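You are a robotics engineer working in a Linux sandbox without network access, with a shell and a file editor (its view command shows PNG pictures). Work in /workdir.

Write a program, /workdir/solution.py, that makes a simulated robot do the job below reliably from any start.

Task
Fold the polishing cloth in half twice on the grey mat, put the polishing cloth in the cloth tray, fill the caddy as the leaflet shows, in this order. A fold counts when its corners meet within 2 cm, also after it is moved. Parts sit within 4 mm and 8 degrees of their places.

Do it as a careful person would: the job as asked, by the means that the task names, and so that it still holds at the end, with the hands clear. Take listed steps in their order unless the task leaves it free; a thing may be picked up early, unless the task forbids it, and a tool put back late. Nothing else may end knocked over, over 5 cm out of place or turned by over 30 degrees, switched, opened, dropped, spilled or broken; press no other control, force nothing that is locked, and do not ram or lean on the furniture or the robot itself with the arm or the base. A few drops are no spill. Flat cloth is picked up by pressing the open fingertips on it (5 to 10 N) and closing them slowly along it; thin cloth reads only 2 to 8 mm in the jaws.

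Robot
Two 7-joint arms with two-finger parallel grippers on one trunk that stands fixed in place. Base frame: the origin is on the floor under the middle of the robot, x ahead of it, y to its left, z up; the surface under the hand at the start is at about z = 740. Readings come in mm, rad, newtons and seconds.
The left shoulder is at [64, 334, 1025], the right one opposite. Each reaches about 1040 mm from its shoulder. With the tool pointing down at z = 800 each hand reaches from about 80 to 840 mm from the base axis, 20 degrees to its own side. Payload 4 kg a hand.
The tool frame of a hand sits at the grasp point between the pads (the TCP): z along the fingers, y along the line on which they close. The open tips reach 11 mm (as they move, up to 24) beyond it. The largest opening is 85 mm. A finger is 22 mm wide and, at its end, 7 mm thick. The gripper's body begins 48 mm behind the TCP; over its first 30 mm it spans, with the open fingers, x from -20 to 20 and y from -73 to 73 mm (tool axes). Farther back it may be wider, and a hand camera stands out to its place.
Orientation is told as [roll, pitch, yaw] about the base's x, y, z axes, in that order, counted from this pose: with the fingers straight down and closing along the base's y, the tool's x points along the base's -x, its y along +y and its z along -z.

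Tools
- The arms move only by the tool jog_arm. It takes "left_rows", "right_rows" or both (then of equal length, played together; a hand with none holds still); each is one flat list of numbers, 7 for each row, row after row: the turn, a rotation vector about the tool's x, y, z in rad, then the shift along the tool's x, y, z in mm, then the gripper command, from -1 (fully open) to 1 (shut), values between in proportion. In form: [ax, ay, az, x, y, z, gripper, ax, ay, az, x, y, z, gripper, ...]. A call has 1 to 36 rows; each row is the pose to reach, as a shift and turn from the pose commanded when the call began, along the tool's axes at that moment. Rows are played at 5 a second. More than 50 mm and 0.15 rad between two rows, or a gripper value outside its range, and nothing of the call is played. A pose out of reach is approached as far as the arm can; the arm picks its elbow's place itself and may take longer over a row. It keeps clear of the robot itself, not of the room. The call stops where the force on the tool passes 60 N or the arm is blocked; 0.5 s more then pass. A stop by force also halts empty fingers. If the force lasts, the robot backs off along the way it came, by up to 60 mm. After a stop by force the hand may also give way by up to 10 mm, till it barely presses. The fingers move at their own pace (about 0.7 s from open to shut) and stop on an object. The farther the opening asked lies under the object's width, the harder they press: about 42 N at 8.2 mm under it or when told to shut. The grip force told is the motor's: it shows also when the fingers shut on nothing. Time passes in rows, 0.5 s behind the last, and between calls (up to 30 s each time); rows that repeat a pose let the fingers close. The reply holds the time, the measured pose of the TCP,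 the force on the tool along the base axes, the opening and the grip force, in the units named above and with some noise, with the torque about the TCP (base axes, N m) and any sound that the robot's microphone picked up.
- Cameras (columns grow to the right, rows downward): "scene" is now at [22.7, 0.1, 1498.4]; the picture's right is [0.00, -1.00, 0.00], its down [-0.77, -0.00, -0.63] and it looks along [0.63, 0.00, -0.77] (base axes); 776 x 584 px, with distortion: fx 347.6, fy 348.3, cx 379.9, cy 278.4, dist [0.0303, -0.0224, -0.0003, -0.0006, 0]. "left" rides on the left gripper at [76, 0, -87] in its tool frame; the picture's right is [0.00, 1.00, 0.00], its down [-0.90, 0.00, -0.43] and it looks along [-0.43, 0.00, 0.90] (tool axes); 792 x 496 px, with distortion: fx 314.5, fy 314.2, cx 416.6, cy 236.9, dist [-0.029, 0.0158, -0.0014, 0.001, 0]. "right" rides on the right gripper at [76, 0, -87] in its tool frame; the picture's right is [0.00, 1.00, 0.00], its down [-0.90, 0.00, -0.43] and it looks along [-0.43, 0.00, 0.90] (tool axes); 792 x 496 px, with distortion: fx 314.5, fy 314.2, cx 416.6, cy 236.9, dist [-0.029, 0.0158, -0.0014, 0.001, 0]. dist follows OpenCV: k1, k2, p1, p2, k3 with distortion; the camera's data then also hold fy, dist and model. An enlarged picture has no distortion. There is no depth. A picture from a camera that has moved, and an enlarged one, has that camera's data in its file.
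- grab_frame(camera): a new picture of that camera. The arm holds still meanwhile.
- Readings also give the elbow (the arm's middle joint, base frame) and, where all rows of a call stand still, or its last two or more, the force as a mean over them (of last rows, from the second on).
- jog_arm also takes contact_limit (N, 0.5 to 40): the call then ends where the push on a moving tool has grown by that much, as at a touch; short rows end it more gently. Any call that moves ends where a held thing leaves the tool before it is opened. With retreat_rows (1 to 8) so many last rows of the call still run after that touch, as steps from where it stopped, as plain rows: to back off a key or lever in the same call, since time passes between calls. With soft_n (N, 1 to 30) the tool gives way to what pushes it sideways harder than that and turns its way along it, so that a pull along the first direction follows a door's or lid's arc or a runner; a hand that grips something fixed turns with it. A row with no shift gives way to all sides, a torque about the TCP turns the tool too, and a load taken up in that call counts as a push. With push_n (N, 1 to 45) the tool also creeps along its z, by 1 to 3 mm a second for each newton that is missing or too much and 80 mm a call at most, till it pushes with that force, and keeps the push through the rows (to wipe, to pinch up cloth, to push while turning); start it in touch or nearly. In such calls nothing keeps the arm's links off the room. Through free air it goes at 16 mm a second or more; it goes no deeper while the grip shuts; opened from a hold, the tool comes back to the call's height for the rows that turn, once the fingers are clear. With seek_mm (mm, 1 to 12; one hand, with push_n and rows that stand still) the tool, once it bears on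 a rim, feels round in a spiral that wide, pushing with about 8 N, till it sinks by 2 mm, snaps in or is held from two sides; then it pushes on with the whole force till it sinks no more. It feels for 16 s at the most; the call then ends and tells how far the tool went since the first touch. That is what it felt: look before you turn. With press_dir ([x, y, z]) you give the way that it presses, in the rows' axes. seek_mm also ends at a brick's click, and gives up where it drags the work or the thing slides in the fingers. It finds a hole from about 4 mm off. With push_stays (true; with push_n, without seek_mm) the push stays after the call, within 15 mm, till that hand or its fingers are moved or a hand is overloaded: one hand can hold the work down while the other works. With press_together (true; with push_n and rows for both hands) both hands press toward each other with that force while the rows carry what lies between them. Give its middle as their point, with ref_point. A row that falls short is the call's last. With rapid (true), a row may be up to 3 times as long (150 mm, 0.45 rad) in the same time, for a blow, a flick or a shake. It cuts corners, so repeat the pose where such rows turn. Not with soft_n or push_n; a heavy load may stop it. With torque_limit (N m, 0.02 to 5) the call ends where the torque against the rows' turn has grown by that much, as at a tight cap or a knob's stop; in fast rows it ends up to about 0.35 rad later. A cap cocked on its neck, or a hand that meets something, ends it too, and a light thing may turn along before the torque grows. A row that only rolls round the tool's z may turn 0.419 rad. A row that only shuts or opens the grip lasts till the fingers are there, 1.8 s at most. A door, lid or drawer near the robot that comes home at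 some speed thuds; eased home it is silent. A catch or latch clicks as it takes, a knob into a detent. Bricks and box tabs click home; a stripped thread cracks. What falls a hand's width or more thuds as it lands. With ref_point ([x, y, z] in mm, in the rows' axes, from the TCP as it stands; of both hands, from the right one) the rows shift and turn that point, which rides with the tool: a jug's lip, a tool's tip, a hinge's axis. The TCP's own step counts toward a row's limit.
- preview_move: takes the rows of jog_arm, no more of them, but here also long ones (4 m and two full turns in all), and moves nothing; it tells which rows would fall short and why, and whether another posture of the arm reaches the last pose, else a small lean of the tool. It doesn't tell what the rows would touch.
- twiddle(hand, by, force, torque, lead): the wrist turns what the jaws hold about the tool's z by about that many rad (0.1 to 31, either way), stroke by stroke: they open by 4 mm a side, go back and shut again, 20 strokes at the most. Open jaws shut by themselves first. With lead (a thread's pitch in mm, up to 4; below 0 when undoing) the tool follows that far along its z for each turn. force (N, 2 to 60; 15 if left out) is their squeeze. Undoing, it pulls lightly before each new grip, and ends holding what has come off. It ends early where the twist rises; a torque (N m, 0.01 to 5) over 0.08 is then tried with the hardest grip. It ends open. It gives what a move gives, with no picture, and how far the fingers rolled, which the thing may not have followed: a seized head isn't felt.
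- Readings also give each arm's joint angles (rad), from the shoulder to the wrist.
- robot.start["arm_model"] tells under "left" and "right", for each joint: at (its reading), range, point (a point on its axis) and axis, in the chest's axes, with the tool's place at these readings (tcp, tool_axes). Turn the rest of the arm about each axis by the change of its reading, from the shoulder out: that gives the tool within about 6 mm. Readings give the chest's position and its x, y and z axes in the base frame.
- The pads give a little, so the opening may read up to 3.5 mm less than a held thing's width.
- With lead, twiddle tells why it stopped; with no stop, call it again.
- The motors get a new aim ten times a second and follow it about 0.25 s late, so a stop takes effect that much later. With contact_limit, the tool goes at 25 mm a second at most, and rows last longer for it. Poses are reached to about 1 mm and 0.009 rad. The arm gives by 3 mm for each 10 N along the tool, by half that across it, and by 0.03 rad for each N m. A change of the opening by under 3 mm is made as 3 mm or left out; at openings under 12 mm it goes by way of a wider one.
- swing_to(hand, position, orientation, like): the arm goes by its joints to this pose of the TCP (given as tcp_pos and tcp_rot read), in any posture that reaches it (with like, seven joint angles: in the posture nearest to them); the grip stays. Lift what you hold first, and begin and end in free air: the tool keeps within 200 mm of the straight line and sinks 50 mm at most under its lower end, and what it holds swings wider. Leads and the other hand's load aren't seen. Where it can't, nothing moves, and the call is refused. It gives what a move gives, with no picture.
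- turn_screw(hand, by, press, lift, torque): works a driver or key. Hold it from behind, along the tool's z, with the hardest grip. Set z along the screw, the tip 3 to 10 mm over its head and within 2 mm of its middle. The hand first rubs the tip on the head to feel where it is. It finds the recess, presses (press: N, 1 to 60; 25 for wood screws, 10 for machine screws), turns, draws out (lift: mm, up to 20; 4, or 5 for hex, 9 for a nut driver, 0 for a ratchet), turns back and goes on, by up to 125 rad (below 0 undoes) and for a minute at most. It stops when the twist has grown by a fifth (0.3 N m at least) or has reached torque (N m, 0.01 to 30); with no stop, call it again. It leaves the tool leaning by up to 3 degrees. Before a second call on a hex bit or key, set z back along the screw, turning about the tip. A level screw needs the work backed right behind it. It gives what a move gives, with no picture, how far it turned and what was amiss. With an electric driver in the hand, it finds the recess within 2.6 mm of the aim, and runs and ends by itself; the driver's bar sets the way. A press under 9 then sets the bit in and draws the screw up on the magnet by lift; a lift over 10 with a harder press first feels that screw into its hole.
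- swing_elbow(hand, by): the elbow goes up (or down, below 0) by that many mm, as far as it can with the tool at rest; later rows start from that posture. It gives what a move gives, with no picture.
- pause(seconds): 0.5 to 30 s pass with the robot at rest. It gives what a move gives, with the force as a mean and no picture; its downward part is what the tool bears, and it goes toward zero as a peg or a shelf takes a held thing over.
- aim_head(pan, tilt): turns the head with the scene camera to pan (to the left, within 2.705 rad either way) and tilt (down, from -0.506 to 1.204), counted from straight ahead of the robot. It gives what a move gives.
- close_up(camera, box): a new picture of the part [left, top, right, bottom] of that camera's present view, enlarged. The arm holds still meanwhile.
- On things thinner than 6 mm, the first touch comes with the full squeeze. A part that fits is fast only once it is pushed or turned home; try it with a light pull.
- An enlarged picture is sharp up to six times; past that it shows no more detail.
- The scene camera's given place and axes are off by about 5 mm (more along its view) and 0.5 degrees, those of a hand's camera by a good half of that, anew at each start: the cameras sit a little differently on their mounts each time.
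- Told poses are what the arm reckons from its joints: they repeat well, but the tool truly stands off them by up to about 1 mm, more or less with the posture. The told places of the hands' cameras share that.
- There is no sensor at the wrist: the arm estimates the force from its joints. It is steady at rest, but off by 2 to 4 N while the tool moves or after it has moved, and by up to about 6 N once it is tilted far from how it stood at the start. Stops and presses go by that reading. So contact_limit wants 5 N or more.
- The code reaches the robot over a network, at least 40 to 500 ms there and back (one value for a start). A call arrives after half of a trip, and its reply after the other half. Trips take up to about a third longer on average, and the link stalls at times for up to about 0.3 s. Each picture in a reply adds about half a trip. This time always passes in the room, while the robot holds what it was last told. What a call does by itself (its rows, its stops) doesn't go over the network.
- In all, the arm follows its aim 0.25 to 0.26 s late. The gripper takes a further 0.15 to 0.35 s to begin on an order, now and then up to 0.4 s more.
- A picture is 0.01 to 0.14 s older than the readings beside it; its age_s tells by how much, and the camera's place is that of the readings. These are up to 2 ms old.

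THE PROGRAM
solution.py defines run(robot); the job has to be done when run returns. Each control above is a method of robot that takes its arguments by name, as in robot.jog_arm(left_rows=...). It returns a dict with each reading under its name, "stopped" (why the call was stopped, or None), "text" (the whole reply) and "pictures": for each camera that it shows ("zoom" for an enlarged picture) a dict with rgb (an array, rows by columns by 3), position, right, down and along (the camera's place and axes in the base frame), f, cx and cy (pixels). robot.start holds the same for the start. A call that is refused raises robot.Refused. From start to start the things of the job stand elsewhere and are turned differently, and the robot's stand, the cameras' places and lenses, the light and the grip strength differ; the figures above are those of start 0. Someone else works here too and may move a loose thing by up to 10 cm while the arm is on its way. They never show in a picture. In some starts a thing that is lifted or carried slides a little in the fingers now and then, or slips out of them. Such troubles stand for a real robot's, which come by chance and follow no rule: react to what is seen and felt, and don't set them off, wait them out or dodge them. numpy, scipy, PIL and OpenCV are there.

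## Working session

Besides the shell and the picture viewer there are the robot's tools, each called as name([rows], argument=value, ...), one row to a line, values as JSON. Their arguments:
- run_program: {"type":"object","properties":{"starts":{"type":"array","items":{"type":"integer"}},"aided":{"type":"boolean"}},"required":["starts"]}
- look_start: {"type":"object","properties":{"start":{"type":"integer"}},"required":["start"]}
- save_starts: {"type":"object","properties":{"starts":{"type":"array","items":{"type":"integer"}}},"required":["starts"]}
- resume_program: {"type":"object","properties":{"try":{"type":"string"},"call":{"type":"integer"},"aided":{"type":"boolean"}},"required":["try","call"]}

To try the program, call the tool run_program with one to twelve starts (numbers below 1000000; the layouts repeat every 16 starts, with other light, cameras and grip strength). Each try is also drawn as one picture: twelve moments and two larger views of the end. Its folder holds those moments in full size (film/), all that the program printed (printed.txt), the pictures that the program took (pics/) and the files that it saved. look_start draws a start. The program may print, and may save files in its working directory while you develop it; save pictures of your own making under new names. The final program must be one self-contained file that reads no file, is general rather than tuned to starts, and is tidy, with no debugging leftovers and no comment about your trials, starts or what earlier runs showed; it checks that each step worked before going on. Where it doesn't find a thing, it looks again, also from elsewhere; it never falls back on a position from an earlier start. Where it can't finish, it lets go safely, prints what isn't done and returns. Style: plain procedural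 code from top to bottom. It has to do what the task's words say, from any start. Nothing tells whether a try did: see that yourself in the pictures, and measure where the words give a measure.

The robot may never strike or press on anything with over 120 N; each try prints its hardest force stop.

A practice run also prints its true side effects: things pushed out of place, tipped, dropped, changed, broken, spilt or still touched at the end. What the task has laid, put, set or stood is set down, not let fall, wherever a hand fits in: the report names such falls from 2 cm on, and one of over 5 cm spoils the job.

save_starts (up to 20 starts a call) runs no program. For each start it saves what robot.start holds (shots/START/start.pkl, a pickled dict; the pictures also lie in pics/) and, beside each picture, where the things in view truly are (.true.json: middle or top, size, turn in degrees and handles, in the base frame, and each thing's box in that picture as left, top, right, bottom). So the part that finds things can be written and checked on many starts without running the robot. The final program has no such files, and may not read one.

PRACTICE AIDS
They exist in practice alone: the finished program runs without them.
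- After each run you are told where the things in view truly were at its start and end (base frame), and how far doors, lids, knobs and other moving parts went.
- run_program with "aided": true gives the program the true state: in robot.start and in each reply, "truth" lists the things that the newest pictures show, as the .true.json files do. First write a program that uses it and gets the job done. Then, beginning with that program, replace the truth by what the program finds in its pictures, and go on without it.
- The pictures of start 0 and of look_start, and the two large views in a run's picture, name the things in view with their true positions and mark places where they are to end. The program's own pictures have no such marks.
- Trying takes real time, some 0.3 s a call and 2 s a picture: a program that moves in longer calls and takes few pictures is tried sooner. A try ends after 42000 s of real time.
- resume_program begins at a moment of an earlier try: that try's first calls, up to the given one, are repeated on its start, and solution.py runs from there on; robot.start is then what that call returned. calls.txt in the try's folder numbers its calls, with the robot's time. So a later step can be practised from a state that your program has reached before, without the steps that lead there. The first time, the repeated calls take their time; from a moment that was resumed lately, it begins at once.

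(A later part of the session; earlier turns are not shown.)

run_program(starts=[1157,1171,1193,1204,1224,1244,1255,1275,1293,1310,1327,1334], aided=true)

```text
start 1157: the program ran to its end; ended at 191 s after 101 calls; force stops 0; side effects: none; picture: runs/027_start1157/film.png
truly, at the start (base frame, mm): polishing cloth middle [625.0, -4.0, 758.0], its own corners [[704.0, 17.0, 750.0], [672.0, -60.0, 741.0], [512.0, -16.0, 741.0], [623.0, 120.0, 741.0]], 24% lying open; grey mat top [748.0, -35.0, 740.0], turned -90.0 degrees; tray top [618.0, 300.0, 744.0], turned -90.0 degrees; four-hole caddy middle [684.0, -239.0, 754.0], turned -132.0 degrees; cleaner bottle middle [594.0, -427.0, 796.0], turned -114.0 degrees; dust blower middle [781.0, -407.0, 804.0], turned -48.0 degrees; swab tube middle [467.0, -383.0, 782.0], turned 51.0 degrees; lens brush middle [528.0, -268.0, 748.0], turned 121.0 degrees; cloth tray middle [618.0, 300.0, 751.0], turned -90.0 degrees
truly, at the end (base frame, mm): polishing cloth middle [506.0, -24.0, 745.0], its own corners [[447.0, 120.0, 743.0], [452.0, -183.0, 748.0], [456.0, -177.0, 741.0], [444.0, 133.0, 741.0]], 47% lying open; grey mat top [748.0, -35.0, 740.0], turned -90.0 degrees; tray top [618.0, 300.0, 744.0], turned -90.0 degrees; four-hole caddy middle [644.0, -313.0, 754.0], turned -133.0 degrees; cleaner bottle middle [594.0, -427.0, 796.0], turned -114.0 degrees; dust blower middle [781.0, -407.0, 804.0], turned -48.0 degrees; swab tube middle [467.0, -383.0, 782.0], turned 51.0 degrees; lens brush middle [528.0, -268.0, 748.0], turned 121.0 degrees; cloth tray middle [618.0, 300.0, 751.0], turned -90.0 degrees; scrap tray middle [688.0, 530.0, 754.0], turned -90.0 degrees
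gave up cloth the first fold is not in half

start 1171: the program ran to its end; ended at 316 s after 185 calls; force stops 0; side effects: none; picture: runs/027_start1171/film.png
truly, at the start (base frame, mm): polishing cloth middle [644.0, -39.0, 760.0], its own corners [[731.0, -46.0, 746.0], [662.0, -112.0, 741.0], [558.0, -4.0, 741.0], [709.0, 45.0, 743.0]], 24% lying open; grey mat top [748.0, -35.0, 740.0], turned -90.0 degrees; tray top [618.0, 300.0, 744.0], turned -90.0 degrees; four-hole caddy middle [678.0, -294.0, 754.0], turned -92.0 degrees; cleaner bottle middle [596.0, -136.0, 796.0], turned -25.0 degrees; dust blower middle [868.0, -440.0, 804.0], turned 87.0 degrees; swab tube middle [712.0, -376.0, 782.0], turned -160.0 degrees; lens brush middle [493.0, -279.0, 748.0], turned 68.0 degrees; cloth tray middle [618.0, 300.0, 751.0], turned -90.0 degrees
truly, at the end (base frame, mm): polishing cloth middle [607.0, 309.0, 749.0], its own corners [[531.0, 232.0, 755.0], [526.0, 240.0, 751.0], [528.0, 248.0, 745.0], [531.0, 249.0, 755.0]], 26% lying open; grey mat top [748.0, -35.0, 740.0], turned -90.0 degrees; tray top [618.0, 300.0, 744.0], turned -90.0 degrees; four-hole caddy middle [678.0, -294.0, 754.0], turned -92.0 degrees; cleaner bottle middle [543.0, -376.0, 796.0], turned -25.0 degrees; dust blower middle [868.0, -440.0, 804.0], turned 87.0 degrees; swab tube middle [712.0, -376.0, 782.0], turned -160.0 degrees; lens brush middle [493.0, -279.0, 748.0], turned 68.0 degrees; cloth tray middle [618.0, 300.0, 751.0], turned -90.0 degrees; scrap tray middle [688.0, 530.0, 754.0], turned -90.0 degrees; game controller middle [624.0, 735.0, 751.0], turned -90.0 degrees; controller faceplate middle [648.0, 735.0, 761.0], turned -90.0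 degrees
spread 19.1

start 1193: the program ran to its end; ended at 337 s after 193 calls; force stops 0; side effects: none; picture: runs/027_start1193/film.png
truly, at the start (base frame, mm): polishing cloth middle [455.0, 22.0, 759.0], its own corners [[541.0, 63.0, 747.0], [518.0, -21.0, 741.0], [366.0, -10.0, 741.0], [432.0, 128.0, 745.0]], 27% lying open; grey mat top [648.0, -35.0, 740.0], turned -90.0 degrees; tray top [518.0, 300.0, 744.0], turned -90.0 degrees; four-hole caddy middle [509.0, -289.0, 754.0], turned 20.0 degrees; cleaner bottle middle [670.0, -252.0, 796.0], turned 63.0 degrees; dust blower middle [672.0, -358.0, 804.0], turned -29.0 degrees; swab tube middle [361.0, -166.0, 782.0], turned 105.0 degrees; lens brush middle [385.0, -339.0, 748.0], turned 96.0 degrees; cloth tray middle [518.0, 300.0, 751.0], turned -90.0 degrees
truly, at the end (base frame, mm): polishing cloth middle [527.0, 303.0, 748.0], its own corners [[463.0, 220.0, 758.0], [468.0, 220.0, 753.0], [466.0, 222.0, 745.0], [465.0, 218.0, 759.0]], 26% lying open; grey mat top [648.0, -35.0, 740.0], turned -90.0 degrees; tray top [518.0, 300.0, 744.0], turned -90.0 degrees; four-hole caddy middle [508.0, -329.0, 754.0], turned 20.0 degrees; cleaner bottle middle [605.0, -317.0, 796.0], turned 64.0 degrees; dust blower middle [672.0, -358.0, 804.0], turned -29.0 degrees; swab tube middle [424.0, -297.0, 782.0], turned 105.0 degrees; lens brush middle [385.0, -339.0, 748.0], turned 96.0 degrees; cloth tray middle [518.0, 300.0, 751.0], turned -90.0 degrees; scrap tray middle [588.0, 530.0, 754.0], turned -90.0 degrees; controller faceplate middle [548.0, 735.0, 761.0], turned -90.0 degrees; game controller middle [524.0, 735.0, 751.0], turned -90.0 degrees
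spread 14.6

start 1204: the program ran to its end; ended at 268 s after 121 calls; force stops 0; side effects: none; picture: runs/027_start1204/film.png
truly, at the start (base frame, mm): polishing cloth middle [616.0, -192.0, 761.0], its own corners [[698.0, -164.0, 752.0], [664.0, -240.0, 741.0], [502.0, -212.0, 741.0], [618.0, -86.0, 741.0]], 24% lying open; grey mat top [798.0, -135.0, 740.0], turned -90.0 degrees; tray top [668.0, 200.0, 744.0], turned -90.0 degrees; four-hole caddy middle [624.0, -450.0, 754.0], turned 1.0 degrees; cleaner bottle middle [797.0, -432.0, 796.0], turned -145.0 degrees; dust blower middle [705.0, -439.0, 804.0], turned -94.0 degrees; swab tube middle [510.0, -555.0, 782.0], turned -35.0 degrees; lens brush middle [530.0, -341.0, 748.0], turned 62.0 degrees; cloth tray middle [668.0, 200.0, 751.0], turned -90.0 degrees
truly, at the end (base frame, mm): polishing cloth middle [561.0, -281.0, 754.0], its own corners [[435.0, -311.0, 682.0], [569.0, -342.0, 741.0], [723.0, -253.0, 767.0], [576.0, -225.0, 741.0]], 29% lying open; grey mat top [798.0, -135.0, 740.0], turned -90.0 degrees; tray top [668.0, 200.0, 744.0], turned -90.0 degrees; four-hole caddy middle [624.0, -450.0, 754.0], turned 1.0 degrees; cleaner bottle middle [797.0, -432.0, 796.0], turned -145.0 degrees; dust blower middle [706.0, -438.0, 804.0], turned -96.0 degrees; swab tube middle [510.0, -555.0, 782.0], turned -35.0 degrees; lens brush middle [521.0, -373.0, 748.0], turned -6.0 degrees
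gave up cloth a finger met something on its way to the cloth

start 1224: the program ran to its end; ended at 412 s after 189 calls; force stops 0; side effects: none; picture: runs/027_start1224/film.png
truly, at the start (base frame, mm): polishing cloth middle [412.0, -35.0, 760.0], its own corners [[500.0, -40.0, 747.0], [452.0, -116.0, 741.0], [325.0, -32.0, 741.0], [425.0, 73.0, 741.0]], 24% lying open; grey mat top [598.0, -85.0, 740.0], turned -90.0 degrees; tray top [468.0, 250.0, 744.0], turned -90.0 degrees; four-hole caddy middle [412.0, -268.0, 754.0], turned 171.0 degrees; cleaner bottle middle [476.0, -525.0, 796.0], turned -143.0 degrees; dust blower middle [633.0, -353.0, 804.0], turned -52.0 degrees; swab tube middle [603.0, -209.0, 782.0], turned 22.0 degrees; lens brush middle [318.0, -409.0, 748.0], turned 84.0 degrees; cloth tray middle [468.0, 250.0, 751.0], turned -90.0 degrees
truly, at the end (base frame, mm): polishing cloth middle [465.0, 249.0, 750.0], its own corners [[396.0, 163.0, 750.0], [393.0, 180.0, 749.0], [394.0, 178.0, 745.0], [389.0, 178.0, 758.0]], 26% lying open; grey mat top [598.0, -85.0, 740.0], turned -90.0 degrees; tray top [468.0, 250.0, 744.0], turned -90.0 degrees; four-hole caddy middle [412.0, -379.0, 754.0], turned 172.0 degrees; cleaner bottle middle [476.0, -525.0, 796.0], turned -143.0 degrees; dust blower middle [623.0, -451.0, 766.0], turned -4.0 degrees; swab tube middle [514.0, -362.0, 782.0], turned 22.0 degrees; lens brush middle [318.0, -409.0, 748.0], turned 84.0 degrees; cloth tray middle [468.0, 250.0, 751.0], turned -90.0 degrees; scrap tray middle [538.0, 480.0, 754.0], turned -90.0 degrees; controller faceplate middle [498.0, 685.0, 761.0], turned -90.0 degrees; game controller middle [474.0, 685.0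, 751.0], turned -90.0 degrees; caddy leaflet middle [789.0, -287.0, 873.0], turned -89.0 degrees
spread 18.4

start 1244: the program ran to its end; ended at 127 s after 58 calls; force stops 0; side effects: none; picture: runs/027_start1244/film.png
truly, at the start (base frame, mm): polishing cloth middle [531.0, -3.0, 763.0], its own corners [[602.0, 21.0, 757.0], [569.0, -65.0, 741.0], [445.0, 12.0, 741.0], [533.0, 108.0, 743.0]], 22% lying open; grey mat top [748.0, -35.0, 740.0], turned -90.0 degrees; tray top [618.0, 300.0, 744.0], turned -90.0 degrees; four-hole caddy middle [708.0, -204.0, 754.0], turned 126.0 degrees; cleaner bottle middle [813.0, -341.0, 796.0], turned -93.0 degrees; dust blower middle [644.0, -396.0, 804.0], turned -154.0 degrees; swab tube middle [471.0, -452.0, 782.0], turned -99.0 degrees; lens brush middle [529.0, -400.0, 748.0], turned 105.0 degrees; cloth tray middle [618.0, 300.0, 751.0], turned -90.0 degrees
truly, at the end (base frame, mm): polishing cloth middle [682.0, -32.0, 754.0], its own corners [[624.0, -132.0, 756.0], [600.0, -188.0, 767.0], [609.0, 101.0, 741.0], [682.0, 147.0, 745.0]], 43% lying open; grey mat top [748.0, -35.0, 740.0], turned -90.0 degrees; tray top [618.0, 300.0, 744.0], turned -90.0 degrees; four-hole caddy middle [629.0, -208.0, 754.0], turned 127.0 degrees; cleaner bottle middle [813.0, -341.0, 796.0], turned -93.0 degrees; dust blower middle [644.0, -396.0, 804.0], turned -154.0 degrees; swab tube middle [471.0, -452.0, 782.0], turned -99.0 degrees; lens brush middle [529.0, -400.0, 748.0], turned 105.0 degrees; cloth tray middle [618.0, 300.0, 751.0], turned -90.0 degrees; caddy leaflet middle [962.0, -232.0, 873.0], turned -87.0 degrees
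gave up cloth a finger met something on its way to the cloth

start 1255: the program ran to its end; ended at 499 s after 204 calls; force stops 0; side effects: none; picture: runs/027_start1255/film.png
truly, at the start (base frame, mm): polishing cloth middle [526.0, 1.0, 758.0], its own corners [[611.0, 1.0, 743.0], [557.0, -70.0, 742.0], [436.0, 12.0, 741.0], [528.0, 118.0, 741.0]], 24% lying open; grey mat top [648.0, -35.0, 740.0], turned -90.0 degrees; tray top [518.0, 300.0, 744.0], turned -90.0 degrees; four-hole caddy middle [581.0, -228.0, 754.0], turned 171.0 degrees; cleaner bottle middle [330.0, -181.0, 796.0], turned -71.0 degrees; dust blower middle [566.0, -426.0, 804.0], turned -157.0 degrees; swab tube middle [428.0, -218.0, 782.0], turned -147.0 degrees; lens brush middle [401.0, -381.0, 748.0], turned 116.0 degrees; cloth tray middle [518.0, 300.0, 751.0], turned -90.0 degrees
truly, at the end (base frame, mm): polishing cloth middle [576.0, -8.0, 749.0], its own corners [[553.0, -180.0, 781.0], [532.0, -27.0, 741.0], [589.0, 205.0, 780.0], [480.0, -16.0, 751.0]], 35% lying open; grey mat top [648.0, -35.0, 740.0], turned -90.0 degrees; tray top [518.0, 300.0, 744.0], turned -90.0 degrees; four-hole caddy middle [622.0, -257.0, 754.0], turned 171.0 degrees; cleaner bottle middle [466.0, -314.0, 796.0], turned -70.0 degrees; dust blower middle [566.0, -426.0, 804.0], turned -157.0 degrees; swab tube middle [404.0, -294.0, 782.0], turned -148.0 degrees; lens brush middle [401.0, -381.0, 748.0], turned 116.0 degrees; cloth tray middle [518.0, 300.0, 751.0], turned -90.0 degrees; scrap tray middle [588.0, 530.0, 754.0], turned -90.0 degrees; caddy leaflet middle [862.0, -211.0, 873.0], turned -92.0 degrees
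gave up cloth the cloth won't lie flat

start 1275: the program ran to its end; ended at 528 s after 271 calls; force stops 0; side effects: none; picture: runs/027_start1275/film.png
truly, at the start (base frame, mm): polishing cloth middle [580.0, -143.0, 759.0], its own corners [[667.0, -138.0, 748.0], [622.0, -206.0, 741.0], [493.0, -136.0, 741.0], [590.0, -27.0, 741.0]], 23% lying open; grey mat top [748.0, -85.0, 740.0], turned -90.0 degrees; tray top [618.0, 250.0, 744.0], turned -90.0 degrees; four-hole caddy middle [676.0, -361.0, 754.0], turned 83.0 degrees; cleaner bottle middle [447.0, -476.0, 796.0], turned 16.0 degrees; dust blower middle [660.0, -467.0, 804.0], turned 33.0 degrees; swab tube middle [569.0, -499.0, 782.0], turned -175.0 degrees; lens brush middle [504.0, -390.0, 748.0], turned 84.0 degrees
truly, at the end (base frame, mm): polishing cloth middle [486.0, -51.0, 743.0], its own corners [[430.0, -213.0, 741.0], [437.0, -215.0, 741.0], [398.0, 97.0, 741.0], [403.0, 82.0, 742.0]], 51% lying open; grey mat top [748.0, -85.0, 740.0], turned -90.0 degrees; tray top [619.0, 255.0, 744.0], turned -91.0 degrees; four-hole caddy middle [676.0, -361.0, 754.0], turned 83.0 degrees; cleaner bottle middle [447.0, -476.0, 796.0], turned 16.0 degrees; dust blower middle [660.0, -467.0, 804.0], turned 33.0 degrees; swab tube middle [569.0, -499.0, 782.0], turned -175.0 degrees; lens brush middle [504.0, -390.0, 748.0], turned 84.0 degrees; cloth tray middle [619.0, 255.0, 751.0], turned -91.0 degrees; scrap tray middle [688.0, 480.0, 754.0], turned -90.0 degrees
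gave up cloth a finger met something on its way to the cloth

start 1293: the program ran to its end; ended at 311 s after 187 calls; force stops 0; side effects: none; picture: runs/027_start1293/film.png
truly, at the start (base frame, mm): polishing cloth middle [519.0, -161.0, 759.0], its own corners [[606.0, -150.0, 752.0], [582.0, -222.0, 742.0], [439.0, -176.0, 741.0], [517.0, -57.0, 742.0]], 24% lying open; grey mat top [698.0, -135.0, 740.0], turned -90.0 degrees; tray top [568.0, 200.0, 744.0], turned -90.0 degrees; four-hole caddy middle [619.0, -433.0, 754.0], turned -78.0 degrees; cleaner bottle middle [652.0, -546.0, 796.0], turned 134.0 degrees; dust blower middle [486.0, -547.0, 804.0], turned -171.0 degrees; swab tube middle [551.0, -285.0, 782.0], turned -48.0 degrees; lens brush middle [405.0, -412.0, 748.0], turned 71.0 degrees; cloth tray middle [568.0, 200.0, 751.0], turned -90.0 degrees
truly, at the end (base frame, mm): polishing cloth middle [568.0, 199.0, 749.0], its own corners [[502.0, 120.0, 752.0], [496.0, 123.0, 752.0], [495.0, 123.0, 745.0], [498.0, 125.0, 754.0]], 26% lying open; grey mat top [698.0, -135.0, 740.0], turned -90.0 degrees; tray top [568.0, 200.0, 744.0], turned -90.0 degrees; four-hole caddy middle [619.0, -433.0, 754.0], turned -78.0 degrees; cleaner bottle middle [652.0, -546.0, 796.0], turned 134.0 degrees; dust blower middle [486.0, -547.0, 804.0], turned -171.0 degrees; swab tube middle [474.0, -393.0, 782.0], turned -46.0 degrees; lens brush middle [405.0, -412.0, 748.0], turned 71.0 degrees; cloth tray middle [568.0, 200.0, 751.0], turned -90.0 degrees; scrap tray middle [638.0, 430.0, 754.0], turned -90.0 degrees; game controller middle [574.0, 635.0, 751.0], turned -90.0 degrees; controller faceplate middle [598.0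, 635.0, 761.0], turned -90.0 degrees
spread 10.3

start 1310: the program ran to its end; ended at 515 s after 253 calls; force stops 0; side effects: none; picture: runs/027_start1310/film.png
truly, at the start (base frame, mm): polishing cloth middle [563.0, -33.0, 759.0], its own corners [[649.0, -15.0, 743.0], [618.0, -108.0, 742.0], [484.0, -33.0, 741.0], [527.0, 88.0, 741.0]], 28% lying open; grey mat top [698.0, -85.0, 740.0], turned -90.0 degrees; tray top [568.0, 250.0, 744.0], turned -90.0 degrees; four-hole caddy middle [666.0, -342.0, 754.0], turned 112.0 degrees; cleaner bottle middle [579.0, -507.0, 796.0], turned 113.0 degrees; dust blower middle [503.0, -362.0, 804.0], turned 32.0 degrees; swab tube middle [458.0, -501.0, 782.0], turned 83.0 degrees; lens brush middle [427.0, -301.0, 748.0], turned 107.0 degrees; cloth tray middle [568.0, 250.0, 751.0], turned -90.0 degrees
truly, at the end (base frame, mm): polishing cloth middle [564.0, 252.0, 751.0], its own corners [[498.0, 196.0, 759.0], [499.0, 194.0, 745.0], [500.0, 195.0, 747.0], [491.0, 189.0, 755.0]], 25% lying open; grey mat top [698.0, -85.0, 740.0], turned -90.0 degrees; tray top [568.0, 250.0, 744.0], turned -90.0 degrees; four-hole caddy middle [666.0, -342.0, 754.0], turned 112.0 degrees; cleaner bottle middle [579.0, -507.0, 796.0], turned 113.0 degrees; dust blower middle [503.0, -362.0, 804.0], turned 32.0 degrees; swab tube middle [458.0, -501.0, 782.0], turned 83.0 degrees; lens brush middle [416.0, -322.0, 748.0], turned 90.0 degrees; cloth tray middle [568.0, 250.0, 751.0], turned -90.0 degrees; scrap tray middle [638.0, 480.0, 754.0], turned -90.0 degrees; game controller middle [574.0, 685.0, 751.0], turned -90.0 degrees; controller faceplate middle [598.0, 685.0, 761.0], turned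 -90.0 degrees
spread 14.2

start 1327: the program ran to its end; ended at 377 s after 199 calls; force stops 0; side effects: none; picture: runs/027_start1327/film.png
truly, at the start (base frame, mm): polishing cloth middle [548.0, -61.0, 758.0], its own corners [[627.0, -19.0, 746.0], [628.0, -106.0, 741.0], [474.0, -89.0, 741.0], [516.0, 40.0, 743.0]], 24% lying open; grey mat top [698.0, -35.0, 740.0], turned -90.0 degrees; tray top [568.0, 300.0, 744.0], turned -90.0 degrees; four-hole caddy middle [602.0, -316.0, 754.0], turned -89.0 degrees; cleaner bottle middle [510.0, -247.0, 796.0], turned -87.0 degrees; dust blower middle [711.0, -158.0, 804.0], turned -52.0 degrees; swab tube middle [657.0, -406.0, 782.0], turned 143.0 degrees; lens brush middle [438.0, -262.0, 748.0], turned 96.0 degrees; cloth tray middle [568.0, 300.0, 751.0], turned -90.0 degrees; caddy leaflet middle [880.0, -69.0, 873.0], turned -93.0 degrees
truly, at the end (base frame, mm): polishing cloth middle [545.0, 296.0, 749.0], its own corners [[458.0, 240.0, 753.0], [457.0, 245.0, 752.0], [454.0, 243.0, 747.0], [459.0, 244.0, 760.0]], 26% lying open; grey mat top [698.0, -35.0, 740.0], turned -90.0 degrees; tray top [565.0, 300.0, 744.0], turned -90.0 degrees; four-hole caddy middle [602.0, -316.0, 754.0], turned -89.0 degrees; cleaner bottle middle [393.0, -374.0, 796.0], turned -87.0 degrees; dust blower middle [552.0, -433.0, 804.0], turned -97.0 degrees; swab tube middle [657.0, -406.0, 782.0], turned 143.0 degrees; lens brush middle [430.0, -235.0, 748.0], turned 0.0 degrees; cloth tray middle [565.0, 300.0, 751.0], turned -90.0 degrees; scrap tray middle [638.0, 530.0, 754.0], turned -90.0 degrees; game controller middle [574.0, 735.0, 751.0], turned -90.0 degrees; controller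 faceplate middle [598.0, 735.0, 761.0], turned -90.0 degrees
spread 14.0

start 1334: the program ran to its end; ended at 348 s after 184 calls; force stops 0; side effects: none; picture: runs/027_start1334/film.png
truly, at the start (base frame, mm): polishing cloth middle [527.0, -50.0, 759.0], its own corners [[617.0, -13.0, 744.0], [589.0, -94.0, 741.0], [423.0, -75.0, 741.0], [511.0, 58.0, 742.0]], 27% lying open; grey mat top [648.0, -35.0, 740.0], turned -90.0 degrees; tray top [518.0, 300.0, 744.0], turned -90.0 degrees; four-hole caddy middle [543.0, -305.0, 754.0], turned -98.0 degrees; cleaner bottle middle [731.0, -423.0, 796.0], turned 19.0 degrees; dust blower middle [376.0, -82.0, 804.0], turned -70.0 degrees; swab tube middle [631.0, -100.0, 782.0], turned -140.0 degrees; lens brush middle [364.0, -304.0, 748.0], turned 113.0 degrees; cloth tray middle [518.0, 300.0, 751.0], turned -90.0 degrees; caddy leaflet middle [838.0, -124.0, 873.0], turned -102.0 degrees
truly, at the end (base frame, mm): polishing cloth middle [516.0, 308.0, 750.0], its own corners [[455.0, 226.0, 756.0], [443.0, 232.0, 753.0], [442.0, 233.0, 745.0], [445.0, 238.0, 759.0]], 25% lying open; grey mat top [648.0, -35.0, 740.0], turned -90.0 degrees; tray top [518.0, 300.0, 744.0], turned -90.0 degrees; four-hole caddy middle [543.0, -305.0, 754.0], turned -98.0 degrees; cleaner bottle middle [731.0, -423.0, 796.0], turned 19.0 degrees; dust blower middle [462.0, -411.0, 804.0], turned -131.0 degrees; swab tube middle [682.0, -372.0, 782.0], turned -137.0 degrees; lens brush middle [364.0, -304.0, 748.0], turned 113.0 degrees; cloth tray middle [518.0, 300.0, 751.0], turned -90.0 degrees; scrap tray middle [588.0, 530.0, 754.0], turned -90.0 degrees; controller faceplate middle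 [548.0, 735.0, 761.0], turned -90.0 degrees; game controller middle [524.0, 735.0, 751.0], turned -90.0 degrees
spread 18.4
```

```bash
cd /workdir
for s in 1171 1193 1224 1275 1293 1310 1327 1334; do echo == $s; grep -E '^(V|K|FAILED|W 2|W 3)' runs/027_start$s/out.txt | uniq | sed 's/^K peek/K/; s/\.00//' | awk '/^K \[/{ if ($NF>250) {l=$0; next} } {if (l!="") print l; l=""; print}' | tr '\n' '|' | sed 's/|W/ W/g' | tr '|' '\n' | cut -c1-130; done
```

```text
== 1171
V 68 39 28
K flat [[264,169,51],[261,-114,59],[3,-155,3],[-21,158,1]]
K [[-14,153,4],[-0,-152,12],[-2,-161,1],[-14,155,1]] 16 316 W 2 3.60 W 2 3.20
K [[-2,-156,14],[-6,-153,7],[-3,-160,1],[-7,-135,12]] 27 28
K [[2,-177,9],[-2,-167,7],[-3,-160,1],[-3,-164,11]] 24 19 W 3 3.60
K pinched [[1,-177,10],[-3,-167,7],[-3,-161,1],[-3,-163,12]] 36
K lifted [[80,109,10],[76,118,7],[74,125,1],[83,125,10]] 90
K [[84,261,16],[79,268,11],[77,274,5],[86,278,15]] 30 18
K [[80,258,15],[75,266,11],[77,274,5],[80,275,15]] 28 19
K end [[80,258,15],[75,266,11],[77,274,5],[80,275,15]] 28
== 1193
V 60 42 34
K flat [[264,136,53],[263,-140,61],[13,-166,5],[-10,144,1]]
K [[-15,135,1],[11,-167,10],[11,-172,1],[-12,142,1]] 15 315 W 2 3.50 W 2 10.20
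K [[3,-160,20],[8,-166,3],[11,-172,1],[4,-164,24]] 26 25
K [[5,-166,20],[8,-166,3],[11,-172,1],[8,-172,23]] 25 22 W 3 10.90
K pinched [[5,-165,20],[8,-166,3],[11,-172,1],[9,-170,22]] 43
K lifted [[64,103,21],[66,98,6],[67,92,1],[68,100,21]] 90
K [[72,260,29],[73,253,13],[71,247,8],[75,259,29]] 29 25
K [[68,245,18],[73,245,13],[71,247,5],[70,243,19]] 27 15
K end [[68,245,18],[73,245,13],[71,247,5],[70,243,19]] 27
== 1224
V 60 39 28
K flat [[262,132,64],[261,-140,58],[-7,-156,2],[-7,155,1]]
K [[-5,148,6],[-7,-156,10],[-9,-156,1],[-7,155,1]] 10 311 W 2 7.20 W 2 4.70
K [[-5,-155,7],[-13,-149,9],[-12,-155,1],[-9,-146,10]] 23 13
K [[-7,-156,6],[-14,-149,8],[-12,-155,1],[-10,-154,9]] 22 10 W 3 9.40
K pinched [[-7,-156,6],[-14,-149,9],[-12,-155,1],[-9,-149,9]] 35
K lifted [[27,95,7],[20,102,9],[20,97,1],[24,115,8]] 86
K [[32,251,14],[26,255,13],[25,251,5],[26,273,14]] 34 24
K [[27,236,10],[24,253,9],[25,251,5],[20,251,18]] 39 18
K end [[27,236,10],[24,253,9],[25,251,5],[20,251,18]] 39
== 1275
V 68 42 28
K flat [[262,160,49],[262,-124,59],[2,-159,3],[-16,157,1]]
K [[-14,142,1],[-6,-163,10],[-9,-164,1],[-7,155,1]] 18 319 W 2 2.70 W 2 12.50
K [[-15,-142,13],[-9,-160,9],[-12,-161,1],[118,-44,14]] 37 175
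FAILED fold_all 7 the second fold is far out
V 68 42 28
K flat [[263,-147,54],[-15,-151,1],[-9,158,12],[260,134,50]]
K [[-23,-140,1],[-16,-142,1],[-55,170,1],[-50,155,2]] 18 314
FAILED fold_all 7 a finger met something on its way to the cloth
K lost [[-23,-140,1],[-16,-142,1],[-55,170,1],[-50,155,2]] 18
== 1293
V 60 39 34
K flat [[264,137,54],[263,-145,61],[5,-168,1],[-11,140,1]]
K [[-10,137,1],[4,-172,6],[3,-167,1],[-8,141,1]] 13 313 W 2 6.50 W 2 4.30
K [[-0,-157,9],[1,-166,7],[3,-167,1],[-0,-123,7]] 40 45
K [[4,-169,8],[1,-166,8],[3,-167,1],[2,-159,9]] 28 11
K [[3,-169,8],[1,-166,8],[3,-167,1],[2,-166,10]] 27 9 W 3 11.10
K pinched [[5,-172,8],[2,-169,8],[4,-169,1],[4,-168,10]] 36
K lifted [[82,101,10],[77,104,7],[78,104,1],[85,117,10]] 88
K [[99,242,14],[93,245,12],[92,245,5],[96,261,14]] 32 19
K [[99,242,12],[93,245,12],[92,245,5],[95,257,14]] 31 16
K [[99,242,12],[93,245,12],[92,245,5],[95,247,14]] 30 10
K end [[99,242,12],[93,245,12],[92,245,5],[95,247,14]] 30
== 1310
V 68 39 22
FAILED fold_all 9 a finger met something on its way to the cloth
V 68 39 22
K flat [[-11,142,8],[26,-159,8],[263,-134,54],[261,138,50]]
K [[-15,141,5],[35,-167,6],[38,-166,6],[-10,125,3]] 18 312 W 2 9.80 W 2 2.30
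K [[44,-127,17],[35,-168,5],[36,-166,6],[31,-147,9]] 37 44
K [[30,-171,12],[33,-169,2],[35,-170,3],[26,-173,11]] 27 12 W 3 12.10
K pinched [[30,-170,12],[33,-169,2],[35,-170,3],[26,-172,11]] 35
K lifted [[89,132,16],[88,118,2],[89,117,3],[80,118,14]] 86
K [[92,293,21],[95,270,7],[96,271,8],[84,275,21]] 32 27
K [[94,271,19],[95,269,5],[96,270,7],[87,264,15]] 30 14
K end [[94,271,19],[95,269,5],[96,270,7],[87,264,15]] 30
== 1327
V 60 42 28
K flat [[263,192,55],[263,-113,59],[3,-158,7],[-27,153,1]]
K [[-11,152,8],[-5,-160,8],[-10,-161,2],[-12,153,1]] 8 314 W 2 6.80
K [[-2,-158,10],[-5,-159,8],[-10,-161,2],[-9,-145,15]] 24 21
K [[-2,-165,8],[-5,-160,8],[-10,-161,2],[-8,-159,15]] 22 13 W 3 3
K pinched [[-6,-159,10],[-5,-160,8],[-10,-161,2],[-11,-147,14]] 39
K lifted [[53,142,8],[49,130,8],[44,130,2],[57,156,7]] 88
K [[59,284,12],[59,271,12],[55,266,7],[61,299,16]] 30 35
K [[56,263,13],[55,268,12],[52,266,7],[57,267,20]] 31 14
K end [[56,263,13],[55,268,12],[52,266,7],[57,267,20]] 31
== 1334
V 68 42 34
K flat [[263,157,53],[263,-118,62],[3,-155,9],[-25,151,1]]
K [[-25,145,3],[4,-161,6],[1,-159,2],[-25,150,1]] 16 312 W 2 4.80 W 2 4.50
K [[6,-165,19],[2,-161,5],[1,-159,1],[-2,-155,21]] 34 21
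K [[4,-167,10],[-4,-161,9],[1,-159,1],[-2,-162,16]] 33 16 W 3 8.30
K pinched [[8,-175,10],[0,-169,9],[3,-165,1],[4,-171,16]] 34
K lifted [[51,99,12],[40,106,8],[41,108,1],[49,113,12]] 93
K [[61,249,18],[48,254,13],[47,255,5],[55,264,18]] 38 20
K [[60,248,16],[48,254,13],[47,255,5],[50,260,19]] 36 18
K end [[60,248,16],[48,254,13],[47,255,5],[50,260,19]] 36
```

```bash
cd /workdir; for s in 1157 1204 1244 1255 1275 1310 1224; do echo == $s; grep -E '^(taut|tip|W 1|FAILED|depth|caddy grip|origin)' runs/027_start$s/out.txt | awk '/^taut/{printf "T%d ", $3; next} /^tip/{printf "%s%s f%d ", substr($2,1,1), $3, $5; next} /^W/{printf "W%s %s; ", $3, $4; next} {print}' ; echo; done
```

```text
== 1157
caddy grip [0,-70,0] 21.07
FAILED fold_all 0 the jaws missed the caddy
W2.10 ; W2.40 ; T202 r[-2,-63,0] f10 W2.40 ; T349 l[-3,26,0] f1 W0.00 ; W1.00 ; T281 FAILED carry {'left': [(array([688.9267718 , 116.84880362, 818.        ]), array([[ 4.23285655e-02,  9.89688839e-01,  1.36836745e-01],
depth 117.46
FAILED fold_all 0 the first fold is not in half

== 1204
origin [503,-121,740] 447.50
W1.70 ; W2.90 ; T195 r[0,-17,0] f25 W2.40 ; T310 l[-7,-25,0] f26 W1.70 ; T333 r[71,-3,0] f5 W2.40 ; T257 l[16,44,0] f16 W10.10 ; FAILED fold_all 3 the cloth slipped
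W1.70 ; FAILED fold_all 3 a finger met something on its way to the cloth

== 1244
caddy grip [0,-20,0] 21.21
FAILED fold_all 5 the hand met something on its way to the caddy
W8.00 ; W7.30 ; T79 r[10,-29,0] f25 W2.40 ; T282 FAILED fold_all 5 a finger met something on its way to the cloth

== 1255
caddy grip [40,-30,0] 20.20
origin [395,-22,740] 298.92
W2.90 ; W3.90 ; T101 r[30,-106,0] f7 W2.30 ; T328 l[113,49,0] f8 W1.30 ; FAILED fold_all 6 the cloth slipped
W6.80 ; W7.30 ; T243 r[73,-44,0] f7 W2.10 ; T309 l[35,-52,0] f12 W7.30 ; T251 r[-21,112,0] f1 W1.60 ; T303 W2.10 2.30; T277 r[7,-138,0] f5 W2.90 ; T410 l[43,-0,0] f12 W3.60 ; T264 l[21,124,0] f31 W3.90 ; T409 r[64,4,0] f15 W2.30 ; FAILED fold_all 6 the cloth won't lie flat

== 1275
origin [453,-73,740] 397.57
W2.70 ; W2.70 ; T116 r[0,-64,0] f17 W2.30 ; T355 l[4,36,0] f1 W1.60 ; T283 depth 145.95
FAILED fold_all 7 the second fold is far out
W2.30 ; W7.00 ; T88 r[70,96,0] f73 W2.00 ; T270 l[19,22,0] f2 W1.60 ; T328 r[15,73,0] f3 W2.30 ; T272 W2.70 2.00; T208 W2.00 2.00; T286 depth 145.34
FAILED fold_all 7 a finger met something on its way to the cloth

== 1310
origin [404,-75,740] 348.72
W3.90 ; W3.50 ; T117 r[-8,-16,0] f19 W2.30 ; T270 l[58,39,0] f9 W1.20 ; T304 FAILED fold_all 9 a finger met something on its way to the cloth
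W1.60 ; W2.30 ; T363 r[-8,-0,0] f16 W2.30 ; T283 l[31,-45,0] f11 W1.60 ; T240 r[-6,68,0] f13 W2.30 ; T252 l[-1,-4.36,0] f27 W1.60 ; T331 r[70,-48,0] f3 W2.00 ; T317 l[18,-20,0] f3 W2.30 ; T281 depth 131.72

== 1224
caddy grip [0,-110,0] 18.62
origin [369,-73,740] 248.55
W2.90 ; W3.60 ; T102 r[45,-1,0] f9 W2.50 ; T298 l[85,69,0] f3 W1.40 ; T281 depth 145.66
```

```bash
cd /workdir && ls && wc -l src/*.py && cat dev/build.sh && cat dev/j2.py
```

```text
__pycache__
dev
pics
runs
shots
solution.py
src
start0
view
  244 src/a_core.py
  112 src/c_camera.py
  186 src/d_things.py
  122 src/e_paths.py
  326 src/f_parts.py
  469 src/g_cloth.py
  107 src/x_run.py
   51 src/z_dev.py
 1617 total
#!/bin/bash
# dev/build.sh [experiment files]  -> solution.py with the spy;   dev/build.sh final -> clean solution.py
cd /workdir
if [ "$1" = final ]; then cat src/[a-y]_*.py | grep -v '#dbg$' > solution.py; else cat src/[a-y]_*.py "$@" src/z_dev.py > solution.py; fi
python3 -m py_compile solution.py && date


def layer_corners(views, corner, side, height):
    k = true_corners(); want = state['want'][side]
    note('K', 'peek', k - state['origin'], TRUTH['polishing cloth']['top_z'] - 740, round(cdist(k, k).max()))
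    return level(k[want[0]], TABLE), level(k[want[1]], TABLE)
def fold_all(v):
    near, bite, bite3 = (60, 68)[v % 2], (39, 42)[v // 2 % 2], (22, 28, 34)[v % 3]; note('V', near, bite, bite3); state['round'] = state.get('round', 0) + 1
    if state['round'] == 1: make_room(); note('origin', state['origin'], state['front'])
    o = spread(); k = true_corners(); far = np.argsort(-k[:, 2] - k[:, 0]); note('K', 'flat', k - state['origin'])
    state['want'] = {s: [max(part, key=lambda i: s * k[i, 1]) for part in (far[:2], far[2:])] for s in (1, -1)}
    corners = match_corners(*fold_once(o))
    along = fold_again(corners, near, bite); state['want'] = {-1: (state['want'][1][1], state['want'][-1][1])}
    match_top_corner('right', corners['right'], along, 8)
    need(state['round'] > 1 or v not in (0, 7), 'forced restart')
    left = put_in_tray(bite3)
    c = corner_toward(cloth_outline(state['tray'], 150), -X - Y)[0]
    match_top_corner('left', c, left, 12)
    move({"left": (spot(-20, 480, 200), upright(X))}); snap('end', state['tray'], 150); k = true_corners(); say('spread', round(cdist(k, k).max(), 1))
def experiment(robot):
    get_ready(robot)
    try: attempt(fold_all, variant() % 12, tries=2)
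    except Failed as e: say('gave up cloth', e); snap('lost', spot(100, 0), 300)
```

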